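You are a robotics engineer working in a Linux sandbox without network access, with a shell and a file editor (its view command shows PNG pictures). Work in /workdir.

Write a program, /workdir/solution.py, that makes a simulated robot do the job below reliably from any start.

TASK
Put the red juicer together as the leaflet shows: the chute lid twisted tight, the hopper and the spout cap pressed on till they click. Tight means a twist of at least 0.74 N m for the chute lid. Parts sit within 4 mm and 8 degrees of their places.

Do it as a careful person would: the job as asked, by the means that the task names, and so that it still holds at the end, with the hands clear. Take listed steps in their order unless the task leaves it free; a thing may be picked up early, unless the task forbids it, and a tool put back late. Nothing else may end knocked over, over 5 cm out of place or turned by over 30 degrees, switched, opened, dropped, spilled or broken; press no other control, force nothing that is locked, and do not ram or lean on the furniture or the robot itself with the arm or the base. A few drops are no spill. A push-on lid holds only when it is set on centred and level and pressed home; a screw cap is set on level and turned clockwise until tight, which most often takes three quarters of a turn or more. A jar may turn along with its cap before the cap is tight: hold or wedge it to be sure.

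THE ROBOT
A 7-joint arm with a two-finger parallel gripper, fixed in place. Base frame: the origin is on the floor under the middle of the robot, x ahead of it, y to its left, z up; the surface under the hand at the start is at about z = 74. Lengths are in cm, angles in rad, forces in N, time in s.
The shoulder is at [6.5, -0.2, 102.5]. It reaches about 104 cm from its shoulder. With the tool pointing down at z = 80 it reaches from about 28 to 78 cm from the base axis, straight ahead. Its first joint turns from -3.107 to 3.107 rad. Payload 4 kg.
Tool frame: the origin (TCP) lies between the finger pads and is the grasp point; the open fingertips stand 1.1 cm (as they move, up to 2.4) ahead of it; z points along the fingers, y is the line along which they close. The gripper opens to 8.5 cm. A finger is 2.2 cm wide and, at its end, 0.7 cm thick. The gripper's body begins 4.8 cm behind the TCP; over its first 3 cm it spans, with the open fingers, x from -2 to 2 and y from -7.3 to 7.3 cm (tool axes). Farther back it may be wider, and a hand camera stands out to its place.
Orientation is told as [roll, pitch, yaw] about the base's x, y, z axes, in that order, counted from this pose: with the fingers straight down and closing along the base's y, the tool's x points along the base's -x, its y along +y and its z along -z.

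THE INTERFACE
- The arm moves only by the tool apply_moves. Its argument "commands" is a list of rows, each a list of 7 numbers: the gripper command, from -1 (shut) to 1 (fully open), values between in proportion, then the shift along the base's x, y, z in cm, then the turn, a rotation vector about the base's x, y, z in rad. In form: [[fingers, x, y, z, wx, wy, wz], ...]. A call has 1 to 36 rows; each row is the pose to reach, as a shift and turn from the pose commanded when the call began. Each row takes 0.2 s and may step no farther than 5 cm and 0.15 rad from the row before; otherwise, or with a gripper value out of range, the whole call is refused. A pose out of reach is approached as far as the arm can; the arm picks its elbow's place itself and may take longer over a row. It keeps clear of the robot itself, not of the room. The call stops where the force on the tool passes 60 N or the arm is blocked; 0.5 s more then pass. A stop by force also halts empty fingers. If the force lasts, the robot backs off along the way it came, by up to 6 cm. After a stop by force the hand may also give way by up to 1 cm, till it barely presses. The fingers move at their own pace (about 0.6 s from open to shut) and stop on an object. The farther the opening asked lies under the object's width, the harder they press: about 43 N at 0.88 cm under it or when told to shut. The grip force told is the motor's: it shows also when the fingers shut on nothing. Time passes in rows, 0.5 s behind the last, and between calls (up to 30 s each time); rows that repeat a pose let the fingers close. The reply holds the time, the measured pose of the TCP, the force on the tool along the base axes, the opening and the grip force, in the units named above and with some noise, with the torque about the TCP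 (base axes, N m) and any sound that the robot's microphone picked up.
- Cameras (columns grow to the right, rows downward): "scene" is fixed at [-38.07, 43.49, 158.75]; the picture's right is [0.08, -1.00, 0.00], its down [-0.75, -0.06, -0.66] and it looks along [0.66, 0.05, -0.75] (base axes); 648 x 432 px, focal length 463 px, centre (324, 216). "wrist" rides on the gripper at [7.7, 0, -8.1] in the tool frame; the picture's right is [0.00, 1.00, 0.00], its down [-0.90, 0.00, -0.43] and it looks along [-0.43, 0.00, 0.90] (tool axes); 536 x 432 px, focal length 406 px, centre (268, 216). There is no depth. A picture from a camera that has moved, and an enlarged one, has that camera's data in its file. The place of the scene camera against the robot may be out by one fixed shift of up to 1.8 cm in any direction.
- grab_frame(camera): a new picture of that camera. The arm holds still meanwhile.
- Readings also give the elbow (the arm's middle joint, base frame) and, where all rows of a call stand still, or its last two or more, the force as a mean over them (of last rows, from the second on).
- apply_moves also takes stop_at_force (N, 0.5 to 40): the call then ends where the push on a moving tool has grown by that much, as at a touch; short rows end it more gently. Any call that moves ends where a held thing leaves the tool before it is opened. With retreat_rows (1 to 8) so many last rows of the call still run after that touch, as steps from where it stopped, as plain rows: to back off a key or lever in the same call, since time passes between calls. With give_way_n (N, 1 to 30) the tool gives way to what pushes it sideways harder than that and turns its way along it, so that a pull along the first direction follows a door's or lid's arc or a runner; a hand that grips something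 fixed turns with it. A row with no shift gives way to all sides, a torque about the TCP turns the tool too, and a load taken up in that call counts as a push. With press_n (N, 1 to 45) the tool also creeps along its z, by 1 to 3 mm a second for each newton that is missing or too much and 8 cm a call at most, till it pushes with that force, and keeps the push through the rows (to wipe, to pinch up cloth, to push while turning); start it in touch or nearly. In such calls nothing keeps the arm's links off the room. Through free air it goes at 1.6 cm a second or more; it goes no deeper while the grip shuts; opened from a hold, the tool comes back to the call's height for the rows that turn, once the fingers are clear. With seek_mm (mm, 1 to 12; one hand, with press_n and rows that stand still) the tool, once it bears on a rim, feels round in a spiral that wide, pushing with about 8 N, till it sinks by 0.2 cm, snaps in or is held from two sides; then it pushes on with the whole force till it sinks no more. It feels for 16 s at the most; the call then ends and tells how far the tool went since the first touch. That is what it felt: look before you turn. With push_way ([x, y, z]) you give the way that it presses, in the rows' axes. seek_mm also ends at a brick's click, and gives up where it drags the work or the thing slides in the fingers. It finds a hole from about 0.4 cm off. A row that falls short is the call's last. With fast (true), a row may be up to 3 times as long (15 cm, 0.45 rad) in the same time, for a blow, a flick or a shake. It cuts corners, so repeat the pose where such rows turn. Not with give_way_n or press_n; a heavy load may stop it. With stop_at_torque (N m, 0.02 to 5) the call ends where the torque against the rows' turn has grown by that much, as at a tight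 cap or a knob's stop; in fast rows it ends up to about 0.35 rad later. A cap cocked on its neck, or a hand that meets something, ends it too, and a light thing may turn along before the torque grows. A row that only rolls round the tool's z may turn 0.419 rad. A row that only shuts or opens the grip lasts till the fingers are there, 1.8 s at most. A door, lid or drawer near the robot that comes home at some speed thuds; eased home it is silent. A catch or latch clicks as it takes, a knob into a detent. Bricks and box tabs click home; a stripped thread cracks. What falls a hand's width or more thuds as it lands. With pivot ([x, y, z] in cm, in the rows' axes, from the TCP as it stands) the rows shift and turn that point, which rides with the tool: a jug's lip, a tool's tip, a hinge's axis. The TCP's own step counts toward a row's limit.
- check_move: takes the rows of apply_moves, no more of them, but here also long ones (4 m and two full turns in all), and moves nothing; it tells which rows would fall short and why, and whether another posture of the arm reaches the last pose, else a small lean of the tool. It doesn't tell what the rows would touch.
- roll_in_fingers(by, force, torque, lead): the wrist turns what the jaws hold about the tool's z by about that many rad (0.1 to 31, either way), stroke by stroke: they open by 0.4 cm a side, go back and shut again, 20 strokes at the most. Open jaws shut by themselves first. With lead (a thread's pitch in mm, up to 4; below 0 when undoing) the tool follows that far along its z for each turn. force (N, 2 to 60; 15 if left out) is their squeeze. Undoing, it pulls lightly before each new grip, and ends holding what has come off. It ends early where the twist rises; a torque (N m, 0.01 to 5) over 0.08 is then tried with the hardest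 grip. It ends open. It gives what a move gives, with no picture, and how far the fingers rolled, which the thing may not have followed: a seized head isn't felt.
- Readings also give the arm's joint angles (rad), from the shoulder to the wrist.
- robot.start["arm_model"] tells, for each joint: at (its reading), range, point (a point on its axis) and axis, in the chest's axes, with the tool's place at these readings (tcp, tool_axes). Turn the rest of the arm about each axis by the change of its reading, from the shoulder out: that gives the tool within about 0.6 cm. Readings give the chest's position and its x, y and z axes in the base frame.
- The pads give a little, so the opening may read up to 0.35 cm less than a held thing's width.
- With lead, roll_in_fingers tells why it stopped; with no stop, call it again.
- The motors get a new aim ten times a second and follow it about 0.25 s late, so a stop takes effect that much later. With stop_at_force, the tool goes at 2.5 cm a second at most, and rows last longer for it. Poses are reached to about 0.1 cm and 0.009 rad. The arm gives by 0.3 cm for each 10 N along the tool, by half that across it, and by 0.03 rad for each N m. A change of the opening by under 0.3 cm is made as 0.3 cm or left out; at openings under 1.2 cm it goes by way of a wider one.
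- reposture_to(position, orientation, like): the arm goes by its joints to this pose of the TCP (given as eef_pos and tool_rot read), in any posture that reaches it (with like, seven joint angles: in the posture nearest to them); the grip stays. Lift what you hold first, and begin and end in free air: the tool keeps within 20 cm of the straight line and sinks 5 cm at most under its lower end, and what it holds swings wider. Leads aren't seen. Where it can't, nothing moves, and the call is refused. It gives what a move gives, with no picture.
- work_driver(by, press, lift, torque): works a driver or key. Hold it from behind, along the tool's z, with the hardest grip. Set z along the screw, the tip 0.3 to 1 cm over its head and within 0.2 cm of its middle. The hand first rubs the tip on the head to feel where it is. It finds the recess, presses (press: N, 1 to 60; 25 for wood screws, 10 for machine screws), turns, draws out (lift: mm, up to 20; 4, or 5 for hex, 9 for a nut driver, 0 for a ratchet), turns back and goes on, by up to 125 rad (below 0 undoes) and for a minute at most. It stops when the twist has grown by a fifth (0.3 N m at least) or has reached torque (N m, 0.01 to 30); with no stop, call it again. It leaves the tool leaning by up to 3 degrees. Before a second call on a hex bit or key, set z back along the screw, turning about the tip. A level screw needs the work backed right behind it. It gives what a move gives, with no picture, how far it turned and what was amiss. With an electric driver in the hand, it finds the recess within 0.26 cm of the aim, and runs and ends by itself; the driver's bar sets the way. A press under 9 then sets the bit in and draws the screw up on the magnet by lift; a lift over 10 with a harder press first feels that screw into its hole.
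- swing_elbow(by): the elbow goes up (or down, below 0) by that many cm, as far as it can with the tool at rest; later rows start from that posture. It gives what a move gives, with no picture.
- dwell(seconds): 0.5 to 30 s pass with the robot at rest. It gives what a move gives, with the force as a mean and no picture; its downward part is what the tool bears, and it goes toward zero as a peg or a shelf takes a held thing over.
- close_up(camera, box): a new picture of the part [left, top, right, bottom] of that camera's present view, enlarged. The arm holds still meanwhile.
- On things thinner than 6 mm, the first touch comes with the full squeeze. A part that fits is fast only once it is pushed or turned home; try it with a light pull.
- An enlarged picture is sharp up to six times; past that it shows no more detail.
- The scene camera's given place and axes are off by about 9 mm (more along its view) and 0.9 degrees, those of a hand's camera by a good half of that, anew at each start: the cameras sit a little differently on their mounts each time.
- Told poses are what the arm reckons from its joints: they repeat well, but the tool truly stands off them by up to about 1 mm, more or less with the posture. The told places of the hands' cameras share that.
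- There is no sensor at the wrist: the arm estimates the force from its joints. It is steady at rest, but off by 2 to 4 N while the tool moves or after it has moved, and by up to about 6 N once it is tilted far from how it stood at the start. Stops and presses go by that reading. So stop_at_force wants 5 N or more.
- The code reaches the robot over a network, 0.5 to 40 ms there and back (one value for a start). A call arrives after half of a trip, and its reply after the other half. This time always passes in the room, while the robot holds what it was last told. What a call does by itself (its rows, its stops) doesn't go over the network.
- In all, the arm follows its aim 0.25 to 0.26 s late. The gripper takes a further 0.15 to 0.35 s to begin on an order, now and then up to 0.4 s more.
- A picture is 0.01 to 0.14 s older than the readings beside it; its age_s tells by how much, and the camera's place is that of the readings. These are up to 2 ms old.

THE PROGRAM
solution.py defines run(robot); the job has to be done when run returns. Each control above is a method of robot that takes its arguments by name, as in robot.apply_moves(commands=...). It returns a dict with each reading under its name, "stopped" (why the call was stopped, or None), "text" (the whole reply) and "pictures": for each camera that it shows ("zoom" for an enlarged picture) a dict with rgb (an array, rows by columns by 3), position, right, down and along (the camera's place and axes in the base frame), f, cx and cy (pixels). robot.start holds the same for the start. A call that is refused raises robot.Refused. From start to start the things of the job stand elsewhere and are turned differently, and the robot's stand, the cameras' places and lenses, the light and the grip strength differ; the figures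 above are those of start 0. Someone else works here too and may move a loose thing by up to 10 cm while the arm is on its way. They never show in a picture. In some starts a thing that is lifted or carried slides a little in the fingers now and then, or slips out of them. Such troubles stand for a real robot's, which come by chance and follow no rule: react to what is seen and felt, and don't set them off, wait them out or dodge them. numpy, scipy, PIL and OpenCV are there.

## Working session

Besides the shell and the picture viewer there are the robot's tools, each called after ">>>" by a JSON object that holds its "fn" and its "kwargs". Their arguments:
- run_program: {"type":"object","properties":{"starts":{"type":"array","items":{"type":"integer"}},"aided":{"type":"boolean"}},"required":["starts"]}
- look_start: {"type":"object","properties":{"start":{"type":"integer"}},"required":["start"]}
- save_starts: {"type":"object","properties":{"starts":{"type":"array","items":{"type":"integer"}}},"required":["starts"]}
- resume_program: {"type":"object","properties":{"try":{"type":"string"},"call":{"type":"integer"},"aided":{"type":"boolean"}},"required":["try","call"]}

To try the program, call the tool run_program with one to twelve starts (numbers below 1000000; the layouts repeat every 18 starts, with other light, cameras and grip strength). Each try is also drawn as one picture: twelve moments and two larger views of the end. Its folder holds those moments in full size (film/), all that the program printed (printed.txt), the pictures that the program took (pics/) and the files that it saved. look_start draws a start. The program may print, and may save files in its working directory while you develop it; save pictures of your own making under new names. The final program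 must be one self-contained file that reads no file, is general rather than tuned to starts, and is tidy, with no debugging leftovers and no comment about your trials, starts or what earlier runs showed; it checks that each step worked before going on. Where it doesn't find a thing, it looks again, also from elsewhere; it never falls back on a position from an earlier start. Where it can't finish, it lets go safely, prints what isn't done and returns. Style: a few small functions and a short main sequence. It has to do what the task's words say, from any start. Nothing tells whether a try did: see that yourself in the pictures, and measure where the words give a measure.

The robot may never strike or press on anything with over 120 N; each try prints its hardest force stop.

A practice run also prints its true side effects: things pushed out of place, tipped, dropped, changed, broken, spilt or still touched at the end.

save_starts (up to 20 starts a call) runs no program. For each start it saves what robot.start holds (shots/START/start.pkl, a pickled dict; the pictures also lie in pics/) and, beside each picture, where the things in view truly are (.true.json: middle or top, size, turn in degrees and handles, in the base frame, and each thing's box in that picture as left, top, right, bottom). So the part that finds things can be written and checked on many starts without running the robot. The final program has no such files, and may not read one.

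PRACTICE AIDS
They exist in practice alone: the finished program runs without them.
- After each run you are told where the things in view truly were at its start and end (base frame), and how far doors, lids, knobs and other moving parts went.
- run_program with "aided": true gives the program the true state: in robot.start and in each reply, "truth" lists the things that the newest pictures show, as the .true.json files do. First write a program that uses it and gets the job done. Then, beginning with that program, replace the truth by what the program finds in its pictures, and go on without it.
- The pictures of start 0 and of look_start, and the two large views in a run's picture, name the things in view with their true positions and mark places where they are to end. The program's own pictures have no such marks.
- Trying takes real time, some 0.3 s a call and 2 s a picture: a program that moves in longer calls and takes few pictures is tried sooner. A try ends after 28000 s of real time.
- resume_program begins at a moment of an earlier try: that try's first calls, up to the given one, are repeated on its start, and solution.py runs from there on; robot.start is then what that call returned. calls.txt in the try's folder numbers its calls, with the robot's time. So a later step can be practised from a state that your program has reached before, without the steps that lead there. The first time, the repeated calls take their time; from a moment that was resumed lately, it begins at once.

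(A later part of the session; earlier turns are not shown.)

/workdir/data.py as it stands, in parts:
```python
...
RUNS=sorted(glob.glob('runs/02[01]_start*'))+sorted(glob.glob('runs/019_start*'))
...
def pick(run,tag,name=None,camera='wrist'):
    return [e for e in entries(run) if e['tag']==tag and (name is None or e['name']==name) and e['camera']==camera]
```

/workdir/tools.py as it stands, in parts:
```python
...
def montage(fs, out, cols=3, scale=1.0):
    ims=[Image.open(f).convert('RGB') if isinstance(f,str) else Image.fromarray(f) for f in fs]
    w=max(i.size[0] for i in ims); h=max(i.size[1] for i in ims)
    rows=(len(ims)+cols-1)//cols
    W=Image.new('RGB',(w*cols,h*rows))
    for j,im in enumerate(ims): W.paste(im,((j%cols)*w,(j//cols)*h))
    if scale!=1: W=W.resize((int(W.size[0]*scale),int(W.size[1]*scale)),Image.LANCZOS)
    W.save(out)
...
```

```bash
cd /workdir && cat src/d_shapes.py src/d_sight.py src/d_fit.py
```

```text
# The parts are turned on a lathe: for each body its place along the part's x, and its section as (radius, height).
BEAKER = [(0, [(3.58, 0.2), (4.0, 9.5), (3.75, 9.5), (3.35, 0.4), (0, 0.4), (0, 0)])]
TRAY = [(4.36, 0.1), (4.33, 1.0), (4.08, 1.0), (3.85, 0.55), (0, 0.55), (0, 0)]
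SHAPES = {
    BASE: [(0, [(7.0, 0.3), (6.85, 6.0), (6.27, 12.4), (6.12, 13.33), (5.5, 13.33), (5.3, 12.52), (0.62, 12.52),
                (0.43, 16.5), (0, 16.5), (0, 0)]), (-11.8, TRAY), (11.8, TRAY)],
    "juice beaker": BEAKER,
    "pulp beaker": BEAKER,
    "froth sieve": [(0, [(4.3, 1.9), (3.5, 1.9), (3.6, 3.1), (3.3, 3.1), (2.86, 0.1), (0, 0.1), (0, 0), (3.1, 0)])],
    "shaft seal": [(0, [(1.59, 0.05), (1.59, 1.39), (0.69, 1.39), (0.72, 0)])],
    "juicing bowl": [(0, [(5.3, 0), (5.87, 1.3), (5.9, 7.2), (5.56, 7.2), (5.54, 1.15), (1.7, 1.12), (1.68, 0.2)]),
                     (-10.4, [(1.12, 1.0), (1.2, 3.0), (0.48, 3.0), (0.38, 4.15), (0, 4.15), (0, 1.0)])],
    "spout cap": [(0, [(1.15, 0.05), (1.19, 1.8), (0.9, 2.12), (0, 2.12), (0, 0)])],
    "wiper cage": [(0, [(5.35, 3.45), (5.35, 5.0), (4.94, 5.0), (4.94, 3.45)]),
                   (0, [(4.65, 0), (4.71, 0.5), (3.79, 0.5), (3.87, 0)])],
    "cone strainer": [(0, [(4.33, 4.83), (4.56, 5.8), (4.2, 5.8), (3.98, 4.83)]),
                      (0, [(3.0, 0), (3.2, 1.0), (2.88, 1.0), (2.72, 0.42), (1.72, 0.42), (1.74, 0)])],
    "screw auger": [(0, [(2.33, 0), (3.74, 5.0), (0.98, 6.35), (0.94, 8.55), (0, 8.8), (0, 0)])],
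    "chute lid": [(0, [(6.38, 0.2), (6.43, 1.35), (2.79, 4.25), (2.8, 11.2), (2.4, 11.2), (2.4, 3.6), (5.9, 0)])],
    "feed hopper": [(0, [(3.06, 0), (5.0, 3.0), (5.04, 4.4), (4.68, 4.4), (4.7, 3.2), (3.01, 1.6), (2.35, 1.4), (2.85, 0)])],
    "food pusher": [(0, [(2.22, 0.25), (2.25, 7.0), (2.8, 7.45), (1.5, 8.25), (1.5, 10.85), (1.2, 11.2), (0, 11.2), (0, 0)])],
}

# Straight edges, from end to end: those of the bowl's two spouts.
STRAIGHT = {"juicing bowl": [((x, sign * y, z), (far_x, sign * y, far_z)) for sign in (1, -1)
                             for x, far_x, y, z, far_z in ((6.3, 11.3, 1.5, 3.05, 2.65), (-6.3, -9.0, 0.88, 2.35, 2.35))]}


# ---------------------------------------------------------------- pictures

def told_camera(data):
    """The pose of a picture's camera as the robot gives it; its axes are right, down and along."""
    camera = frame(data["position"])
    camera[:3, :3] = Rotation.from_matrix(np.column_stack([data["right"], data["down"], data["along"]])).as_matrix()
    return camera


def nudged(numbers):
    """A pose from a shift and a turn, six numbers or an array of them."""
    return frame(numbers[..., :3], *np.moveaxis(numbers[..., 3:], -1, 0))


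def look_up(image, pixels):
    """An image's values at an array (rows, columns, 2) of pixel places; zero outside it."""
    return cv2.remap(image, (pixels - 0.5).astype(np.float32), None, cv2.INTER_LINEAR)


class Picture:
    """A camera's picture, with the place of the camera and the edges in it."""

    def __init__(self, data, correction):
        self.told = told_camera(data)
        self.camera, self.focal, self.centre = self.told @ correction, data["f"], np.array([data["cx"], data["cy"]])
        self.tone = np.log(np.asarray(data["rgb"], np.float32) + 25)
        self.free = np.pad(np.ones(np.subtract(self.tone.shape[:2], 8), np.float32), 4)
        down, right = np.gradient(gaussian_filter(self.tone, (0.9, 0.9, 0)), axis=(0, 1))
        strength = np.sqrt((right ** 2 + down ** 2).sum(-1)) + 1e-6
        around, grain = gaussian_filter(strength, 3), np.median(strength)
        weight = (strength - 0.7 * around).clip(0) / (0.6 * strength + 1.5 * grain) / strength ** 2
        # The edges' normals with their angle doubled, so that either sign of the contrast counts alike.
        self.edges = np.stack([(right ** 2 - down ** 2).sum(-1), (2 * right * down).sum(-1)], -1) * weight[..., None]
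        self.blurred = {}

    def mask_fingers(self, hand, opening):
        side, tip = opening / 2, tip_ahead(opening)
        finger = [(1.2, side - 0.1, side + 1.0, tip), (1.2, side - 0.1, side + 1.6, tip - 4.0)]
        link = [(1.7, side, side + 1.9, tip - 3.4), (2.0, side, side + 3.8, tip - 6.5)]
        for sign, ends in product((1, -1), (finger, link)):
            corners = [(x, sign * y, z) for wide, inner, outer, z in ends for x in (wide, -wide) for y in (inner, outer)]
            cv2.fillConvexPoly(self.free, cv2.convexHull(self.pixels(hand, corners).astype(np.int32)), 0)

    def pixels(self, poses, points, camera=None):
        """Where points of a part show, for one pose of it or an array of them."""
        lens = np.array([[self.focal, 0, self.centre[0], 0], [0, self.focal, self.centre[1], 0], [0, 0, 1, 0]])
        views = (lens @ np.linalg.inv(self.camera if camera is None else camera) @ poses).astype(poses.dtype)
        column, row, depth = np.moveaxis(views, -2, 0) @ np.c_[points, np.ones(len(points))].T.astype(views.dtype)
        depth = depth.clip(0.1)
        return np.stack([column / depth, row / depth], -1)

    def edge_strength(self, pixels, normals, blur=0):
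        """How clearly there is an edge with these normals at pixels (any number, point, 2)."""
        if blur not in self.blurred:
            self.blurred[blur] = gaussian_filter(self.edges * self.free[..., None], (blur, blur, 0))
        edges, (x, y) = look_up(self.blurred[blur], pixels), normals.T.astype(np.float32)
        return edges[..., 0] * (x * x - y * y) + edges[..., 1] * 2 * x * y


# ---------------------------------------------------------------- outlines

@cache
def section_image(section):
    """A body's section, filled, with 20 pixels to the cm and a margin of 1 cm."""
    image = np.zeros((400, 200), np.uint8)
    cv2.fillPoly(image, [np.round((np.array(section) + [0, 1]) * 20).astype(np.int32)], 1)
    return cv2.erode(image, np.ones((3, 3), np.uint8))


def hidden(name, points, eye):
    """Which points the part hides from the eye; all in the part's frame."""
    rays = points[:, None] + unit(eye - points)[:, None] * np.arange(0.2, 22, 0.15)[:, None]
    covered = np.zeros(len(points), bool)
    for x, section in SHAPES[name]:
        places = np.stack([np.hypot(rays[..., 0] - x, rays[..., 1]), rays[..., 2] + 1], -1)
        covered |= look_up(section_image(tuple(section)), 20 * places + 0.5).any(1)
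    return covered


def straight_line(ends, spacing):
    """Points and directions along a straight edge."""
    along = np.subtract(ends[1], ends[0])
    points = np.linspace(*ends, int(np.linalg.norm(along) / spacing) + 3)[1:-1]
    return points, np.tile(unit(along), (len(points), 1))


def lathe_lines(x, section, eye, spacing):
    """Points and directions along a body's rings, and along its sides as the eye sees them."""
    away, bearing = np.hypot(eye[0] - x, eye[1]), np.arctan2(eye[1], eye[0] - x)
    for (r, z), (next_r, next_z) in zip(section, section[1:] + section[:1]):
        if r > 0:
            a = np.linspace(0, 2 * np.pi, int(2 * np.pi * r / spacing) + 6, endpoint=False)
            yield np.c_[x + r * np.cos(a), r * np.sin(a), 0 * a + z], np.c_[-np.sin(a), np.cos(a), 0 * a]
        grazing = (next_z - z) * r + (next_r - r) * (eye[2] - z)
        if r > 0 and next_z - z > 0.9 and abs(grazing) < (next_z - z) * away:
            for a in bearing + np.array([1, -1]) * np.arccos(grazing / ((next_z - z) * away)):
                yield straight_line([(x + r * np.cos(a), r * np.sin(a), z),
                                     (x + next_r * np.cos(a), next_r * np.sin(a), next_z)], 2 * spacing)


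class Outline:
    """The edges of a part that a picture should show, with the part at about this pose."""

    def __init__(self, picture, name, pose, hiders=(), round_only=False, apart=6):
        self.picture, self.pose = picture, pose
        eye = (np.linalg.inv(pose) @ picture.camera)[:3, 3]
        self.scale = picture.focal / np.linalg.norm(eye - max(height for _, _, height in POSTS[name]) * UP)
        lines = [line for x, section in SHAPES[name] if x == 0 or not round_only
                 for line in lathe_lines(x, section, eye, apart / self.scale)]
        lines += [straight_line(ends, 0.5 * apart / self.scale) for ends in STRAIGHT.get(name, []) if not round_only]
        points, directions = map(np.vstack, zip(*lines))
        seen = ~hidden(name, points, eye)
        self.whole = seen.sum()
        for other, where in hiders:
            into = np.linalg.inv(where)
            seen &= ~hidden(other, placed(into @ pose, points), (into @ picture.camera)[:3, 3])
        pixels = picture.pixels(pose, points)
        seen &= look_up(picture.free, pixels[None])[0] > 0.5
        self.points = points[seen]
        self.round = np.hypot(*self.points[:, :2].T) < POSTS[name][0][1] + 0.3
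        self.normals = unit(picture.pixels(pose, points + 0.01 * directions) - pixels)[seen, ::-1] * [1, -1]

    def strength(self, poses, blur=0):
        """For each of many poses: the sum of the edges that lie under the outline."""
        batches = np.array_split(poses.astype(np.float32), len(poses) // 300 + 1)
        return np.concatenate([self.picture.edge_strength(self.picture.pixels(batch, self.points), self.normals, blur).sum(1)
                               for batch in batches])

    def match(self, pose, reach):
        """Find the edge next to each point, so many pixels away at most."""
        steps = np.linspace(-reach - 0.5, reach + 0.5, int(4 * reach) + 3)
        pixels = self.picture.pixels(pose, self.points)
        profile = self.picture.edge_strength(pixels + steps[:, None, None] * self.normals, self.normals)
        best, each = (profile * (1 - 0.4 * (steps[:, None] / reach) ** 2))[1:-1].argmax(0) + 1, np.arange(len(pixels))
        near = profile[np.clip(best + np.arange(-2, 3)[:, None], 0, len(steps) - 1), each].clip(0) + 1e-6
        self.found = pixels + (steps[best] + np.linspace(-1, 1, 5) @ near / near.sum(0))[:, None] * self.normals
        self.weights = profile[best, each].clip(0, 1) ** 2

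    def misses(self, pose, camera=None):
        """How many pixels the outline lies off the edges that were found."""
        unspun = placed(frame(yaw=-heading(np.linalg.inv(self.pose) @ pose)), self.points)
        pixels = self.picture.pixels(pose, np.where(self.round[:, None], unspun, self.points), camera)
        return self.weights * ((pixels - self.found) * self.normals).sum(1)


# ---------------------------------------------------------------- fitting

def lattice(reach, step):
    """All shifts and turns within six reaches, in these steps."""
    axes = [np.arange(-round(r / s), round(r / s) + 1) * s for r, s in zip(reach, np.broadcast_to(step, 6))]
    return np.stack(np.meshgrid(*axes, indexing="ij"), -1)


def guesses(name, picture, pose, reach, pivot, hiders=(), round_only=False, count=3):
    """The poses, within that reach about the pivot, at which most edges lie under the part's outline."""
    outline = Outline(picture, name, pose, hiders, round_only, apart=8)
    if len(outline.points) < 10:
        return []
    offsets = lattice(reach, np.repeat([3.3, 0.45], 3) / outline.scale)
    poses = pivot @ nudged(offsets.reshape(-1, 6)) @ np.linalg.inv(pivot) @ pose
    strength = outline.strength(poses, 1.5)
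    tops = np.flatnonzero(strength == maximum_filter(strength.reshape(offsets.shape[:-1]), 5).ravel())
    return list(poses[tops[np.argsort(-strength[tops])[:count]]])


def refine(name, pictures, pose, spread, pivot, hiders=(), round_only=False):
    """Draw a part's outline onto the edges near it, by shifts and turns about the pivot of about that spread.

    Returns how well the edges then support it, from 0 to 1, and the pose.
    """
    numbers, inside = np.zeros(6), np.linalg.inv(pivot) @ pose
    outlines = [Outline(picture, name, pose, hiders, round_only) for picture in pictures]
    outlines = [outline for outline in outlines if len(outline.points) > 0.1 * outline.whole]

    def misses(numbers):
        moved = pivot @ nudged(numbers * spread) @ inside
        return np.concatenate([numbers] + [outline.misses(moved) for outline in outlines])

    for reach in (3, 2, 1.5):
        for outline in outlines:
            outline.match(pose, reach)
        numbers = least_squares(misses, numbers, loss="soft_l1", f_scale=0.5, ftol=1e-3).x
        pose = pivot @ nudged(numbers * spread) @ inside
    points = sum(len(outline.points) for outline in outlines)
    return sum(outline.strength(pose[None])[0] for outline in outlines) / (points + 15), pose


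def best_fit(name, picture, pose, reach, spread, pivot=None, hiders=()):
    """Search within a reach and refine; returns the support and the pose."""
    starts = [pose] + guesses(name, picture, pose, reach, pose if pivot is None else pivot, hiders, count=5)
    fits = [refine(name, [picture], start, spread, start if pivot is None else pivot, hiders) for start in starts]
    return max(fits, key=lambda fit: fit[0])


def calibrate(pictures, base):
    """Find the wrist camera's correction and the base's pose at which all pictures of the base agree.

    Returns them with the least support in any picture.
    """
    outlines = []
    for picture in pictures:
        outline = Outline(picture, BASE, base)
        if len(outline.points) > 0.6 * outline.whole:
            _, fit = best_fit(BASE, picture, base, (1.8, 1.8, 1.2, 0, 0, 0), (0.3, 0.3, 0.3, 0.01, 0.01, 0.03))
            outline.match(fit, 1.5)
            outlines.append(outline)

    def unpack(numbers):
        return nudged(numbers[:6] * np.repeat([0.5, 0.008], 3)), base @ frame([*numbers[6:8], 0], yaw=0.05 * numbers[8])

    def misses(numbers):
        correction, pose = unpack(numbers)
        return np.concatenate([2 * numbers] + [outline.misses(pose, outline.picture.told @ correction) for outline in outlines])

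    numbers = np.zeros(9)
    for reach in (3, 2, 1.5):
        numbers = least_squares(misses, numbers, loss="soft_l1", f_scale=0.5, ftol=1e-4).x
        correction, pose = unpack(numbers)
        for picture in pictures:
            picture.camera = picture.told @ correction
        for outline in outlines:
            outline.match(pose, reach)
    return min((outline.strength(pose[None])[0] / len(outline.points) for outline in outlines), default=0), correction, pose
```

```bash
cd /workdir && cat data.py lab.py tools.py t2.py t2b.py t3.py t4.py t5.py; ls runs | tail -30; ls runs/$(ls runs | tail -1) | head -20
```

```text
from tools import *
import os
RUNS=sorted(glob.glob('runs/02[01]_start*'))+sorted(glob.glob('runs/019_start*'))
def entries(run):
    L=pickle.load(open(run+'/log.pkl','rb'))
    fs=sorted(glob.glob(run+'/pics/*.png'))[2:]
    for e,f in zip(L,fs):
        assert e['camera'] in f,(f,e['camera'])
        e['file']=f; e['run']=run
    return [e for e in L if 'file' in e]
def pick(run,tag,name=None,camera='wrist'):
    return [e for e in entries(run) if e['tag']==tag and (name is None or e['name']==name) and e['camera']==camera]
from data import *
import types, sys, time
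def build(*parts):
    m=types.ModuleType('m'); sys.modules['m']=m
    exec(compile(''.join(open('src/'+p).read() for p in parts),'built','exec'),m.__dict__); return m
m=build('a_model.py','d_shapes.py','b_plan.py','d_sight.py','d_fit.py')
MOUNT=m.frame((7.7,0,-8.25))@m.frame(pitch=-0.445)@m.frame(yaw=np.pi/2)
def true_pose(e,name):
    t=e['truth'].get(name)
    if t is None: return None
    p=m.frame([*t['centre'][:2],t['centre'][2]-t['size'][2]/2],yaw=np.radians(t['yaw']))
    if abs(p[2,3]-74)<0.16: p[2,3]=74
    return p@m.frame([0,0.25,0]) if name=='juicing bowl' else p
CAL=pickle.load(open('cal.pkl','rb')) if os.path.exists('cal.pkl') else {}
def picture(e,corr=None):
    d=load(e['file'])
    if corr is None: corr=CAL.get((e['run'],e['camera']),np.eye(4))
    p=m.Picture(d,corr)
    if e['camera']=='wrist': p.mask_fingers(e['hand'],e['width'])
    p.rgb=d['rgb']; return p
def overlay(p,name,pose,im=None,k=1,col=(255,0,255),hiders=()):
    im=cv2.resize(p.rgb,None,fx=k,fy=k,interpolation=cv2.INTER_CUBIC) if im is None else im
    o=m.Outline(p,name,pose,hiders)
    for q in p.pixels(pose,o.points)*k-0.5: cv2.circle(im,(int(q[0]*16),int(q[1]*16)),10,col,-1,cv2.LINE_AA,4)
    return im
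def crop(im,c,h,size=None):
    M=np.float32([[1,0,h-c[0]],[0,1,h-c[1]]]); o=cv2.warpAffine(im,np.round(M),(2*h,2*h))
    return o if size is None else cv2.resize(o,(size,size),interpolation=cv2.INTER_AREA if size<2*h else cv2.INTER_CUBIC)
import json, pickle, numpy as np
def truth(j):
    d={}
    for c in ('scene','wrist'):
        for t in json.load(open(f'shots/{j}/pics/000_{c}.true.json'))['things']:
            d[t['name']]=t
    return d
from PIL import Image
import glob
def montage(fs, out, cols=3, scale=1.0):
    ims=[Image.open(f).convert('RGB') if isinstance(f,str) else Image.fromarray(f) for f in fs]
    w=max(i.size[0] for i in ims); h=max(i.size[1] for i in ims)
    rows=(len(ims)+cols-1)//cols
    W=Image.new('RGB',(w*cols,h*rows))
    for j,im in enumerate(ims): W.paste(im,((j%cols)*w,(j//cols)*h))
    if scale!=1: W=W.resize((int(W.size[0]*scale),int(W.size[1]*scale)),Image.LANCZOS)
    W.save(out)
def load(f):
    d=json.load(open(f.replace('.png','.json')))
    d={k:(np.array(v) if isinstance(v,list) else v) for k,v in d.items()}
    d['rgb']=np.array(Image.open(f).convert('RGB'))
    return d
import cv2
from scipy.ndimage import map_coordinates, gaussian_filter, gaussian_filter1d
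from scipy.optimize import minimize
def project(pic, P):
    d=np.asarray(P,float)-pic['position']; z=d@pic['along']
    return np.stack([pic['cx']+pic['f']*(d@pic['right'])/z, pic['cy']+pic['f']*(d@pic['down'])/z],-1)
def ring(c,r,z,n=120):
    a=np.arange(n)*2*np.pi/n
    return np.stack([c[0]+r*np.cos(a),c[1]+r*np.sin(a),np.full(n,z)],-1)
def sample(img,uv):
    return np.stack([map_coordinates(img[...,k],[uv[...,1]-0.5,uv[...,0]-0.5],order=1,mode='nearest') for k in range(img.shape[2])],-1)
def edge(pic,img,c,r,z,d=None):
    P=ring(c,r,z); uv=project(pic,P); t=np.roll(uv,-1,0)-np.roll(uv,1,0); t/=np.linalg.norm(t,axis=1)[:,None]; n=np.stack([t[:,1],-t[:,0]],1)
    return np.sqrt(np.linalg.norm(sample(img,uv+n)-sample(img,uv-n),axis=1)).mean()
def draw(pic,c,circles,img=None,col=(255,0,255)):
    img=pic['rgb'].copy() if img is None else img
    for r,z in circles:
        uv=project(pic,ring(c,r,z,72))-0.5
        for p in uv: cv2.circle(img,(int(p[0]*16),int(p[1]*16)),10,col,-1,cv2.LINE_AA,4)
    return img
from lab import *
from multiprocessing import Pool
cv2.setNumThreads(1)
def faces(p,name,pose):
    sec=np.array(m.SHAPES[name][0][1]); a=m.TURNS[::2]
    mid=np.vstack([np.linspace(u,v,int(np.linalg.norm(u-v)/0.5)+3)[1:-1] for u,v in zip(sec,np.roll(sec,-1,0)) if u[0]+v[0]>0])
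    P=np.stack([mid[:,:1]*np.cos(a),mid[:,:1]*np.sin(a),mid[:,1:]+0*a],-1).reshape(-1,3)
    P=P[~m.hidden(name,P,(np.linalg.inv(pose)@p.camera)[:3,3])]; q=p.pixels(pose,P)[None]
    ok=m.look_up(p.free,q)[0]>.9
    return m.look_up(p.tone,q)[0][ok]
def one(r):
    es=pick(r,'survey'); ps=[picture(e) for e in es]; base=[true_pose(e,m.BASE) for e in es if m.BASE in e['truth']][-1]; out=[]
    for e,p in zip(es,ps):
        g=m.lattice([44,16,0,0,0,0],2).reshape(-1,6)[:,:3]+[0,8,0]; q=p.pixels(base,g)[None]; ok=m.look_up(p.free,q)[0]>.9
        t=m.look_up(p.tone,q)[0][ok]; table=np.median(t[t.mean(1)>np.median(t.mean(1))],0)
        c=p.camera; mid=c[:3,3]+c[:3,2]*(74-c[2,3])/c[2,2]; centre=m.frame(mid,yaw=m.heading(c))
        L=m.lattice([28,22,0,0,0,0],0.35); poses=centre@m.nudged(L.reshape(-1,6))
        for n in m.STEPS:
            T=true_pose(e,n); o=m.Outline(p,n,centre,apart=7)
            if n=='juicing bowl': k=np.hypot(*o.points[:,:2].T)<7; o.points,o.normals=o.points[k],o.normals[k]
            s=o.strength(poses,1.5)/len(o.points)
            for rank,i in enumerate(m.peaks(s.reshape(L.shape[:-1]),4)):
                pose=poses[i]
                if n=='juicing bowl':
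                    ys=pose@m.frame(yaw=np.arange(0,6.28,0.02)); oo=m.Outline(p,n,pose); pose=ys[oo.strength(ys*0+ys,1).argmax()] if 0 else pose
                pose,sup=m.refine(n,[p],pose,np.array([.3,.3,0,0,0,0]),pose)
                oo=m.Outline(p,n,pose); f=faces(p,n,pose)
                out.append(dict(run=r,view=e['call'],name=n,rank=rank,coarse=s[i],sup=sup,vis=len(oo.points)/oo.whole,err=99 if T is None else np.linalg.norm(pose[:2,3]-T[:2,3]),pose=pose,col=np.median(f,0)-table if len(f) else np.zeros(3),table=table,rel=(np.linalg.inv(base)@pose)[:2,3]))
    return out
if __name__=='__main__':
    with Pool(2) as P: R=sum(P.map(one,RUNS[:24],1),[])
    pickle.dump(R,open('t2.pkl','wb'))
from lab import *
R=pickle.load(open('t2.pkl','rb'))
def c3(c): c=np.array(c); return np.stack([c.mean(-1),c[...,0]-c[...,1],c[...,1]-c[...,2]],-1)
for n in m.STEPS:
    T=[x for x in R if x['name']==n and x['err']<0.6]; F=[x for x in R if x['name']==n and x['err']>1.5]
    bt=[max([x['sup'] for x in T if x['run']==r],default=0) for r in RUNS[:24]]; bf=[max([x['sup'] for x in F if x['run']==r],default=0) for r in RUNS[:24]]
    C=c3([x['col'] for x in T if x['vis']>.8])
    print('%-14s n%3d err %.2f true min %.2f med %.2f | false med %.2f max %.2f | wrong %d'%(n,len(T),np.percentile([x['err'] for x in T],90),min(bt),np.median(bt),np.median(bf),max(bf),sum(np.array(bf)>bt)),np.median(C,0).round(2),C.min(0).round(2),C.max(0).round(2))
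from lab import *
from multiprocessing import Pool
cv2.setNumThreads(1)
def one(r):
    rng=np.random.default_rng(0); out=[]
    for e in pick(r,'hover')+pick(r,'near'):
        n=e['name']; T=true_pose(e,n)
        if T is None: continue
        p=picture(e); yaw=0.06*(n=='juicing bowl')
        g=m.frame([*rng.uniform(-.5,.5,2),0])@T@m.frame(yaw=rng.uniform(-.5,.5)*yaw)
        t=time.time(); s,pose=m.best_fit(n,p,g,(1.2,1.2,0,0,0,yaw),(.3,.3,.03,0,0,yaw)); t=time.time()-t
        a=rng.uniform(0,6.28); d=rng.uniform(2.2,5); g=m.frame([d*np.cos(a),d*np.sin(a),0])@T
        f,_=m.best_fit(n,p,g,(1.2,1.2,0,0,0,yaw),(.3,.3,.03,0,0,yaw))
        out.append((n+('*' if T[2,3]>75 else ''),e['tag'],s,f,np.linalg.norm((pose-T)[:2,3]),np.degrees(m.heading(np.linalg.inv(T)@pose)),t,e['file']))
    return out
with Pool(2) as P: R=sum(P.map(one,RUNS[:24],1),[])
for n in dict.fromkeys(x[0] for x in R):
    for tag in('hover','near'):
        A=np.array([x[2:7] for x in R if x[0]==n and x[1]==tag])
        if len(A): print('%-14s %-5s n%d sup min %.2f med %.2f | false med %.2f max %.2f | err med %.2f max %.2f yaw %.1f t %.2f'%(n,tag,len(A),A[:,0].min(),np.median(A[:,0]),np.median(A[:,1]),A[:,1].max(),np.median(A[:,2]),A[:,2].max(),abs(A[:,3]).max(),A[:,4].mean()))
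print([(x[0],x[-1],round(x[4],2)) for x in R if x[4]>.17])
from lab import *
from multiprocessing import Pool
cv2.setNumThreads(1)
def one(r):
    rng=np.random.default_rng(1); es=pick(r,'calib')+pick(r,'survey'); 
    T=[true_pose(e,m.BASE) for e in es if m.BASE in e['truth']][-1]
    es=[e for e in es if m.BASE not in e['truth'] or np.linalg.norm(true_pose(e,m.BASE)-T)<.3]
    ps=[picture(e,np.eye(4)) for e in es]; txt=r[5:]
    at={m.BASE:m.frame([*rng.uniform(-.3,.3,2),0])@T@m.frame(yaw=rng.uniform(-.02,.02))}
    for stage in (0,1):
        t=time.time()
        if stage:
            for e in es: at.update({n:true_pose(e,n) for n in m.STEPS if n in e['truth']})
        s,c=m.calibrate(ps,at,0.3 if stage else 1.6); b=at[m.BASE]; t=time.time()-t
        errs=[]
        for e in pick(r,'hover'):
            T2=true_pose(e,e['name'])
            if T2 is None: continue
            s2,f=m.best_fit(e['name'],picture(e,c),T2,(.6,.6,0,0,0,0),(.3,.3,.03,0,0,0)); errs.append(np.linalg.norm((f-T2)[:2,3]))
        txt+=' | %.2f base %.2f %4.1f hover %.2f %.2f t%.0f'%(s,np.linalg.norm((b-T)[:2,3]),np.degrees(m.heading(np.linalg.inv(T)@b)),np.median(errs),max(errs),t)
    print(txt,flush=True)
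    return (r,'wrist'),c
with Pool(2) as P: pickle.dump(dict(P.map(one,RUNS[:24],1)),open('selfcal.pkl','wb'))
from lab import *
from multiprocessing import Pool
cv2.setNumThreads(1)
CAL.update(pickle.load(open('selfcal.pkl','rb')))
def one(r):
    out=[]
    for e in pick(r,'lifted')+pick(r,'above'):
        n=e['name']; t=e['truth'].get(n)
        if t is None: continue
        p=picture(e); g=e['guess']; H=e['hand']; t0=time.time()
        SP=(.2,.1,.3,.01,.03,.06*(n=='juicing bowl')); s,pose=m.best_fit(n,p,g,(0.3,0.2,0.5,0,0.03,0.09*(n=='juicing bowl')),SP,H)
        big=s<0.45
        if big: s,pose=max((s,pose),m.best_fit(n,p,g,(0.6,0.15,2.3,0,0.09,0),SP,H),key=lambda f:f[0])
        c=np.array([0,-0.25*(n=='juicing bowl'),t['size'][2]/2])
        err=H[:3,:3].T@(m.placed(pose,c)-t['centre']); off=H[:3,:3].T@(t['centre']-m.placed(g,c))
        tilt=np.degrees(np.arccos(pose[2,2])); dy=(np.degrees(m.heading(pose))-t['yaw']+180)%360-180
        peg=m.look_up(p.free,p.pixels(pose,np.array([[-10.4,0,3]]))[None])[0,0]
        out.append(dict(n=n,tag=e['tag'],s=s,err=err,off=off,tilt=tilt,tt=t['tilt'],dy=dy,t=time.time()-t0,file=e['file'],pose=pose,peg=peg,big=big))
    return out
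if __name__=='__main__':
    with Pool(2) as P: R=sum(P.map(one,RUNS[:24],1),[])
    pickle.dump(R,open('t5.pkl','wb'))
    for n in m.STEPS:
        for tag in('lifted','above'):
            A=[x for x in R if x['n']==n and x['tag']==tag]; E=np.array([x['err'] for x in A]); S=[x['s'] for x in A]; O=np.array([x['off'] for x in A])
            print('%-14s %-6s n%d sup %.2f %.2f'%(n,tag,len(A),min(S),np.median(S)),'bias',np.median(E,0).round(2),'max',abs(E).max(0).round(2),'tilt err %.1f'%max(abs(x['tilt']-x['tt']) for x in A),'off',np.percentile(abs(O),80,0).round(2))
    print('time',max(x['t'] for x in R),np.mean([x['t'] for x in R]))
    for x in R:
        if np.linalg.norm(x['off'])>.3 or np.linalg.norm(x['err'])>.3 or x['big']: print(x['n'],x['tag'],x['file'][5:],'off',x['off'].round(2),x['tt'],'err',x['err'].round(2),'%.1f %.2f'%(x['tilt'],x['s']))
    print([round(x['dy'],1) for x in R if x['n']=='juicing bowl' and x['tag']=='lifted'])
    print([(round(x['dy'],1),int(x['peg'])) for x in R if x['n']=='juicing bowl' and x['tag']=='above'])
016_start0
017_start0
018_start0
019_start0
019_start2
019_start6
020_start0
020_start1
020_start10
020_start13
020_start15
020_start24
020_start3
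020_start4
020_start5
020_start7
020_start8
020_start9
021_start11
021_start12
021_start14
021_start16
021_start17
021_start18
021_start21
021_start23
021_start25
021_start28
021_start31
021_start35
calls.txt
film
film.png
log.pkl
log.txt
pics
printed.txt
solution.py
```

```bash
cd /workdir && cat > /tmp/v.py <<'E'
from lab import *
r=RUNS[3]
es=pick(r,'scene',camera='scene')[:1]+pick(r,'survey')+pick(r,'calib')[:2]
montage([e['file'] for e in es],'pics/v.png',3,0.8)
print(r)
E
PYTHONPATH=. python /tmp/v.py
```

```text
Traceback (most recent call last):
  File "/tmp/v.py", line 1, in <module>
    from lab import *
  File "/workdir/lab.py", line 1, in <module>
    from data import *
  File "/workdir/data.py", line 1, in <module>
    from tools import *
  File "/workdir/tools.py", line 23, in <module>
    import cv2
ModuleNotFoundError: No module named 'cv2'
```

View /workdir/pics/v.png

```text
The path /workdir/pics/v.png does not exist. Please provide a valid path.
```

```bash
cd /workdir && echo $PYTHONPATH; cp /tmp/v.py v.py && python v.py
```

```text
runs/020_start13
```

View /workdir/pics/v.png

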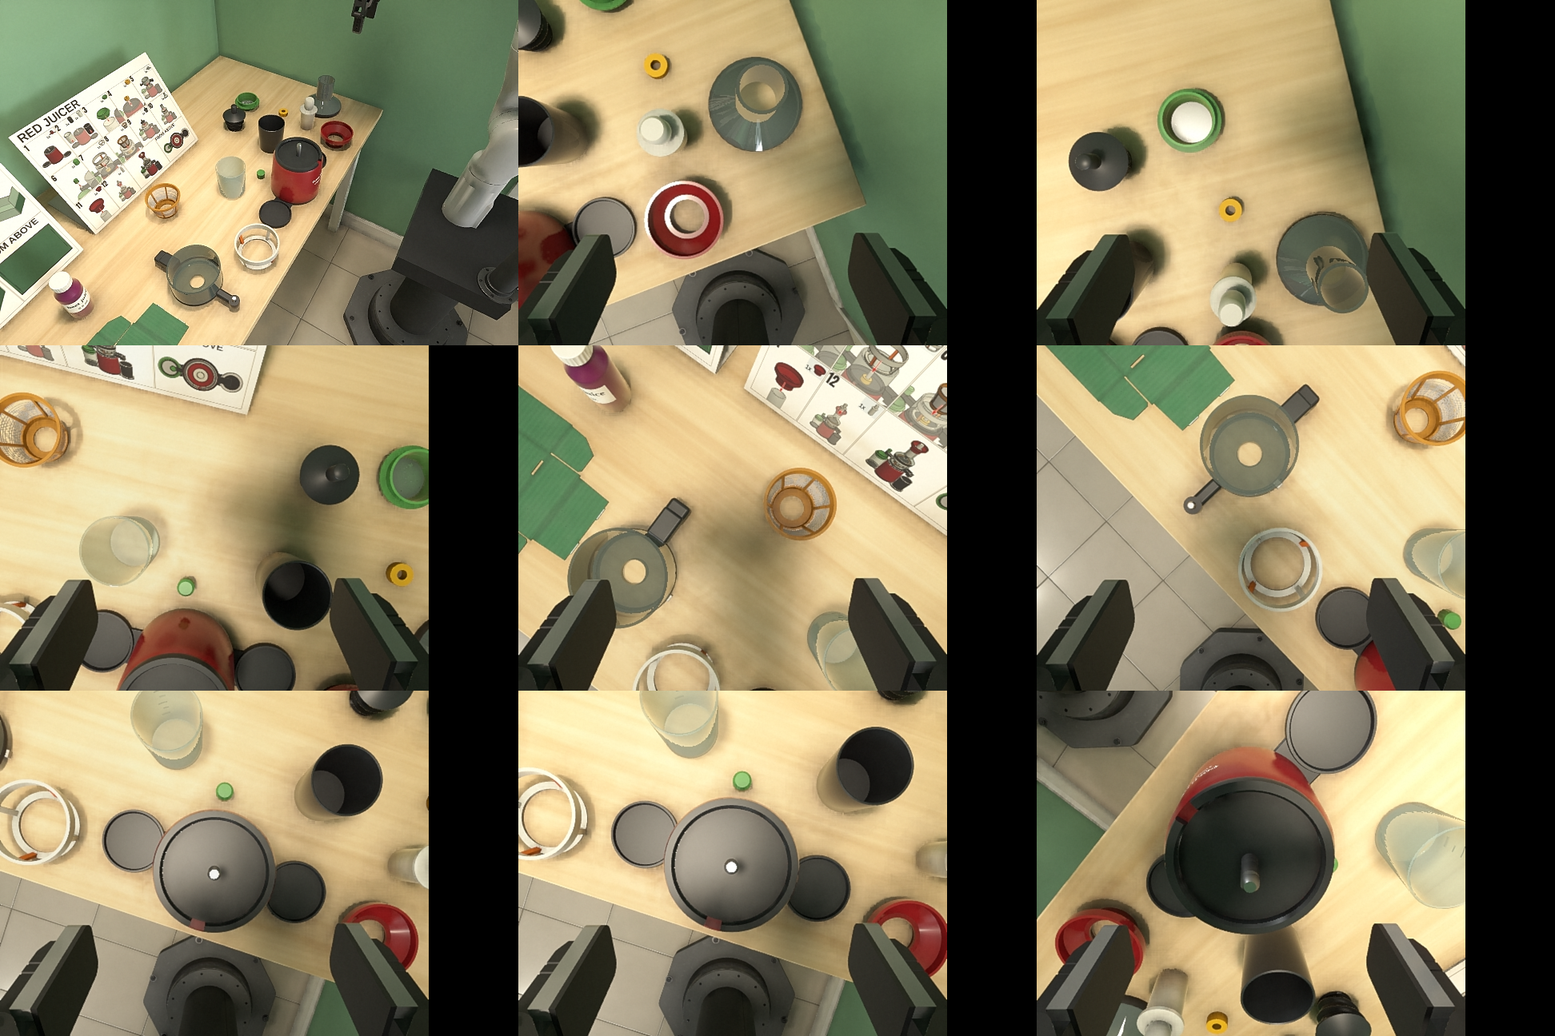

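```bash
cd /workdir && cp -r src old/src_ctx3 && python t2b.py; grep -h "MOVED" runs/02*/printed.txt runs/019*/printed.txt | head -30; cat > v.py <<'E'
from lab import *
montage([f'shots/{j}/pics/000_scene.png' for j in range(18)],'pics/v.png',5,0.5)
E
python v.py
```

```text
juice beaker   n 50 err 0.12 true min 0.35 med 0.44 | false med 0.65 max 0.76 | wrong 24 [-0.12 -0.05 -0.02] [-0.31 -0.1  -0.08] [0.   0.04 0.06]
pulp beaker    n 67 err 0.10 true min 0.57 med 0.65 | false med 0.45 max 0.55 | wrong 0 [-1.16 -0.09 -0.16] [-1.8  -0.18 -0.21] [-0.87  0.03  0.01]
froth sieve    n 55 err 0.10 true min 0.55 med 0.64 | false med 0.35 max 0.40 | wrong 0 [-0.02 -0.12 -0.13] [-0.63 -0.31 -0.25] [0.44 0.1  0.04]
shaft seal     n 38 err 0.09 true min 0.51 med 0.58 | false med 0.45 max 0.51 | wrong 0 [-0.62  0.11  0.58] [-1.07  0.04  0.47] [-0.37  0.31  0.74]
juicing bowl   n 48 err 0.12 true min 0.41 med 0.47 | false med 0.23 max 0.30 | wrong 0 [-0.47 -0.1  -0.07] [-0.58 -0.12 -0.1 ] [-0.35  0.05  0.02]
spout cap      n 47 err 0.14 true min 0.35 med 0.49 | false med 0.30 max 0.34 | wrong 0 [-0.39 -0.29  0.19] [-0.94 -0.52  0.11] [-0.25 -0.1   0.33]
wiper cage     n 57 err 0.11 true min 0.58 med 0.65 | false med 0.30 max 0.31 | wrong 0 [-0.24 -0.05 -0.08] [-0.46 -0.11 -0.13] [0.02 0.08 0.01]
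cone strainer  n 82 err 0.12 true min 0.47 med 0.54 | false med 0.36 max 0.39 | wrong 0 [-0.42  0.16  0.29] [-0.74  0.06  0.12] [-0.3   0.26  0.46]
screw auger    n 46 err 0.10 true min 0.52 med 0.66 | false med 0.42 max 0.55 | wrong 0 [-0.95 -0.13 -0.14] [-1.4  -0.19 -0.19] [-0.83  0.01 -0.04]
chute lid      n 46 err 0.10 true min 0.53 med 0.64 | false med 0.27 max 0.41 | wrong 0 [-0.57 -0.1  -0.07] [-0.76 -0.17 -0.14] [-0.2   0.02 -0.01]
feed hopper    n 34 err 0.09 true min 0.58 med 0.69 | false med 0.32 max 0.34 | wrong 0 [-0.84  0.64 -0.17] [-1.04  0.37 -0.24] [-0.58  0.8  -0.09]
food pusher    n 30 err 0.10 true min 0.26 med 0.49 | false med 0.26 max 0.39 | wrong 1 [-0.15 -0.09 -0.1 ] [-0.4  -0.12 -0.17] [ 0.03 -0.05  0.01]
   MOVED juicing bowl [25.8, 39.6, 90.1] -> [25.3, 40.2, 91.6] -45.0 16 at trouble spout cap
   MOVED juicing bowl [25.3, 40.2, 91.6] -> [25.9, 39.6, 90.1] -45.0 0 at search spout cap
   MOVED spout cap [19.7, 54.7, 90.6] -> [19.3, 54.4, 90.6] 44.0 0 at placed chute lid
   MOVED spout cap [48.0, 24.7, 90.6] -> [48.7, 24.7, 90.6] 132.0 0 at twist chute lid
   MOVED spout cap [16.6, 45.7, 90.6] -> [17.0, 46.0, 90.5] 73.0 0 at twist chute lid
   MOVED spout cap [17.0, 46.0, 90.5] -> [16.5, 45.7, 90.6] 75.0 0 at placed chute lid
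   MOVED spout cap [29.3, 43.7, 90.6] -> [29.8, 44.0, 90.6] 93.0 0 at twist chute lid
   MOVED spout cap [33.6, 41.3, 90.6] -> [33.2, 40.9, 90.6] -144.0 0 at placed chute lid
   MOVED juicing bowl [36.4, 36.1, 90.1] -> [35.2, 37.2, 92.5] -46.0 28 at trouble spout cap
   MOVED juicing bowl [35.2, 37.2, 92.5] -> [36.5, 36.1, 90.1] -45.0 0 at search spout cap
   MOVED juicing bowl [22.7, 37.6, 90.1] -> [22.3, 38.1, 92.0] -45.0 21 at trouble spout cap
   MOVED juicing bowl [22.3, 38.1, 92.0] -> [23.5, 37.0, 91.4] -45.0 5 at search spout cap
   MOVED froth sieve [64.5, 29.5, 75.5] -> [61.8, 35.2, 75.5] -1.0 0 at near froth sieve
   MOVED spout cap [31.4, 46.6, 90.6] -> [31.8, 46.9, 90.5] 163.0 0 at twist chute lid
   MOVED spout cap [31.8, 46.9, 90.5] -> [31.3, 46.6, 90.6] 166.0 0 at placed chute lid
   MOVED spout cap [36.3, 43.6, 90.6] -> [36.8, 44.0, 90.6] -46.0 0 at twist chute lid
   MOVED motor base [33.0, 46.9, 82.2] -> [37.4, 43.2, 82.2] -44.0 0 at hover juice beaker
   MOVED pulp beaker [50.3, 52.8, 78.8] -> [46.9, 57.6, 78.8] 69.0 0 at hover pulp beaker
   MOVED spout cap [28.6, 50.5, 90.6] -> [28.2, 50.2, 90.6] -47.0 0 at placed chute lid
```

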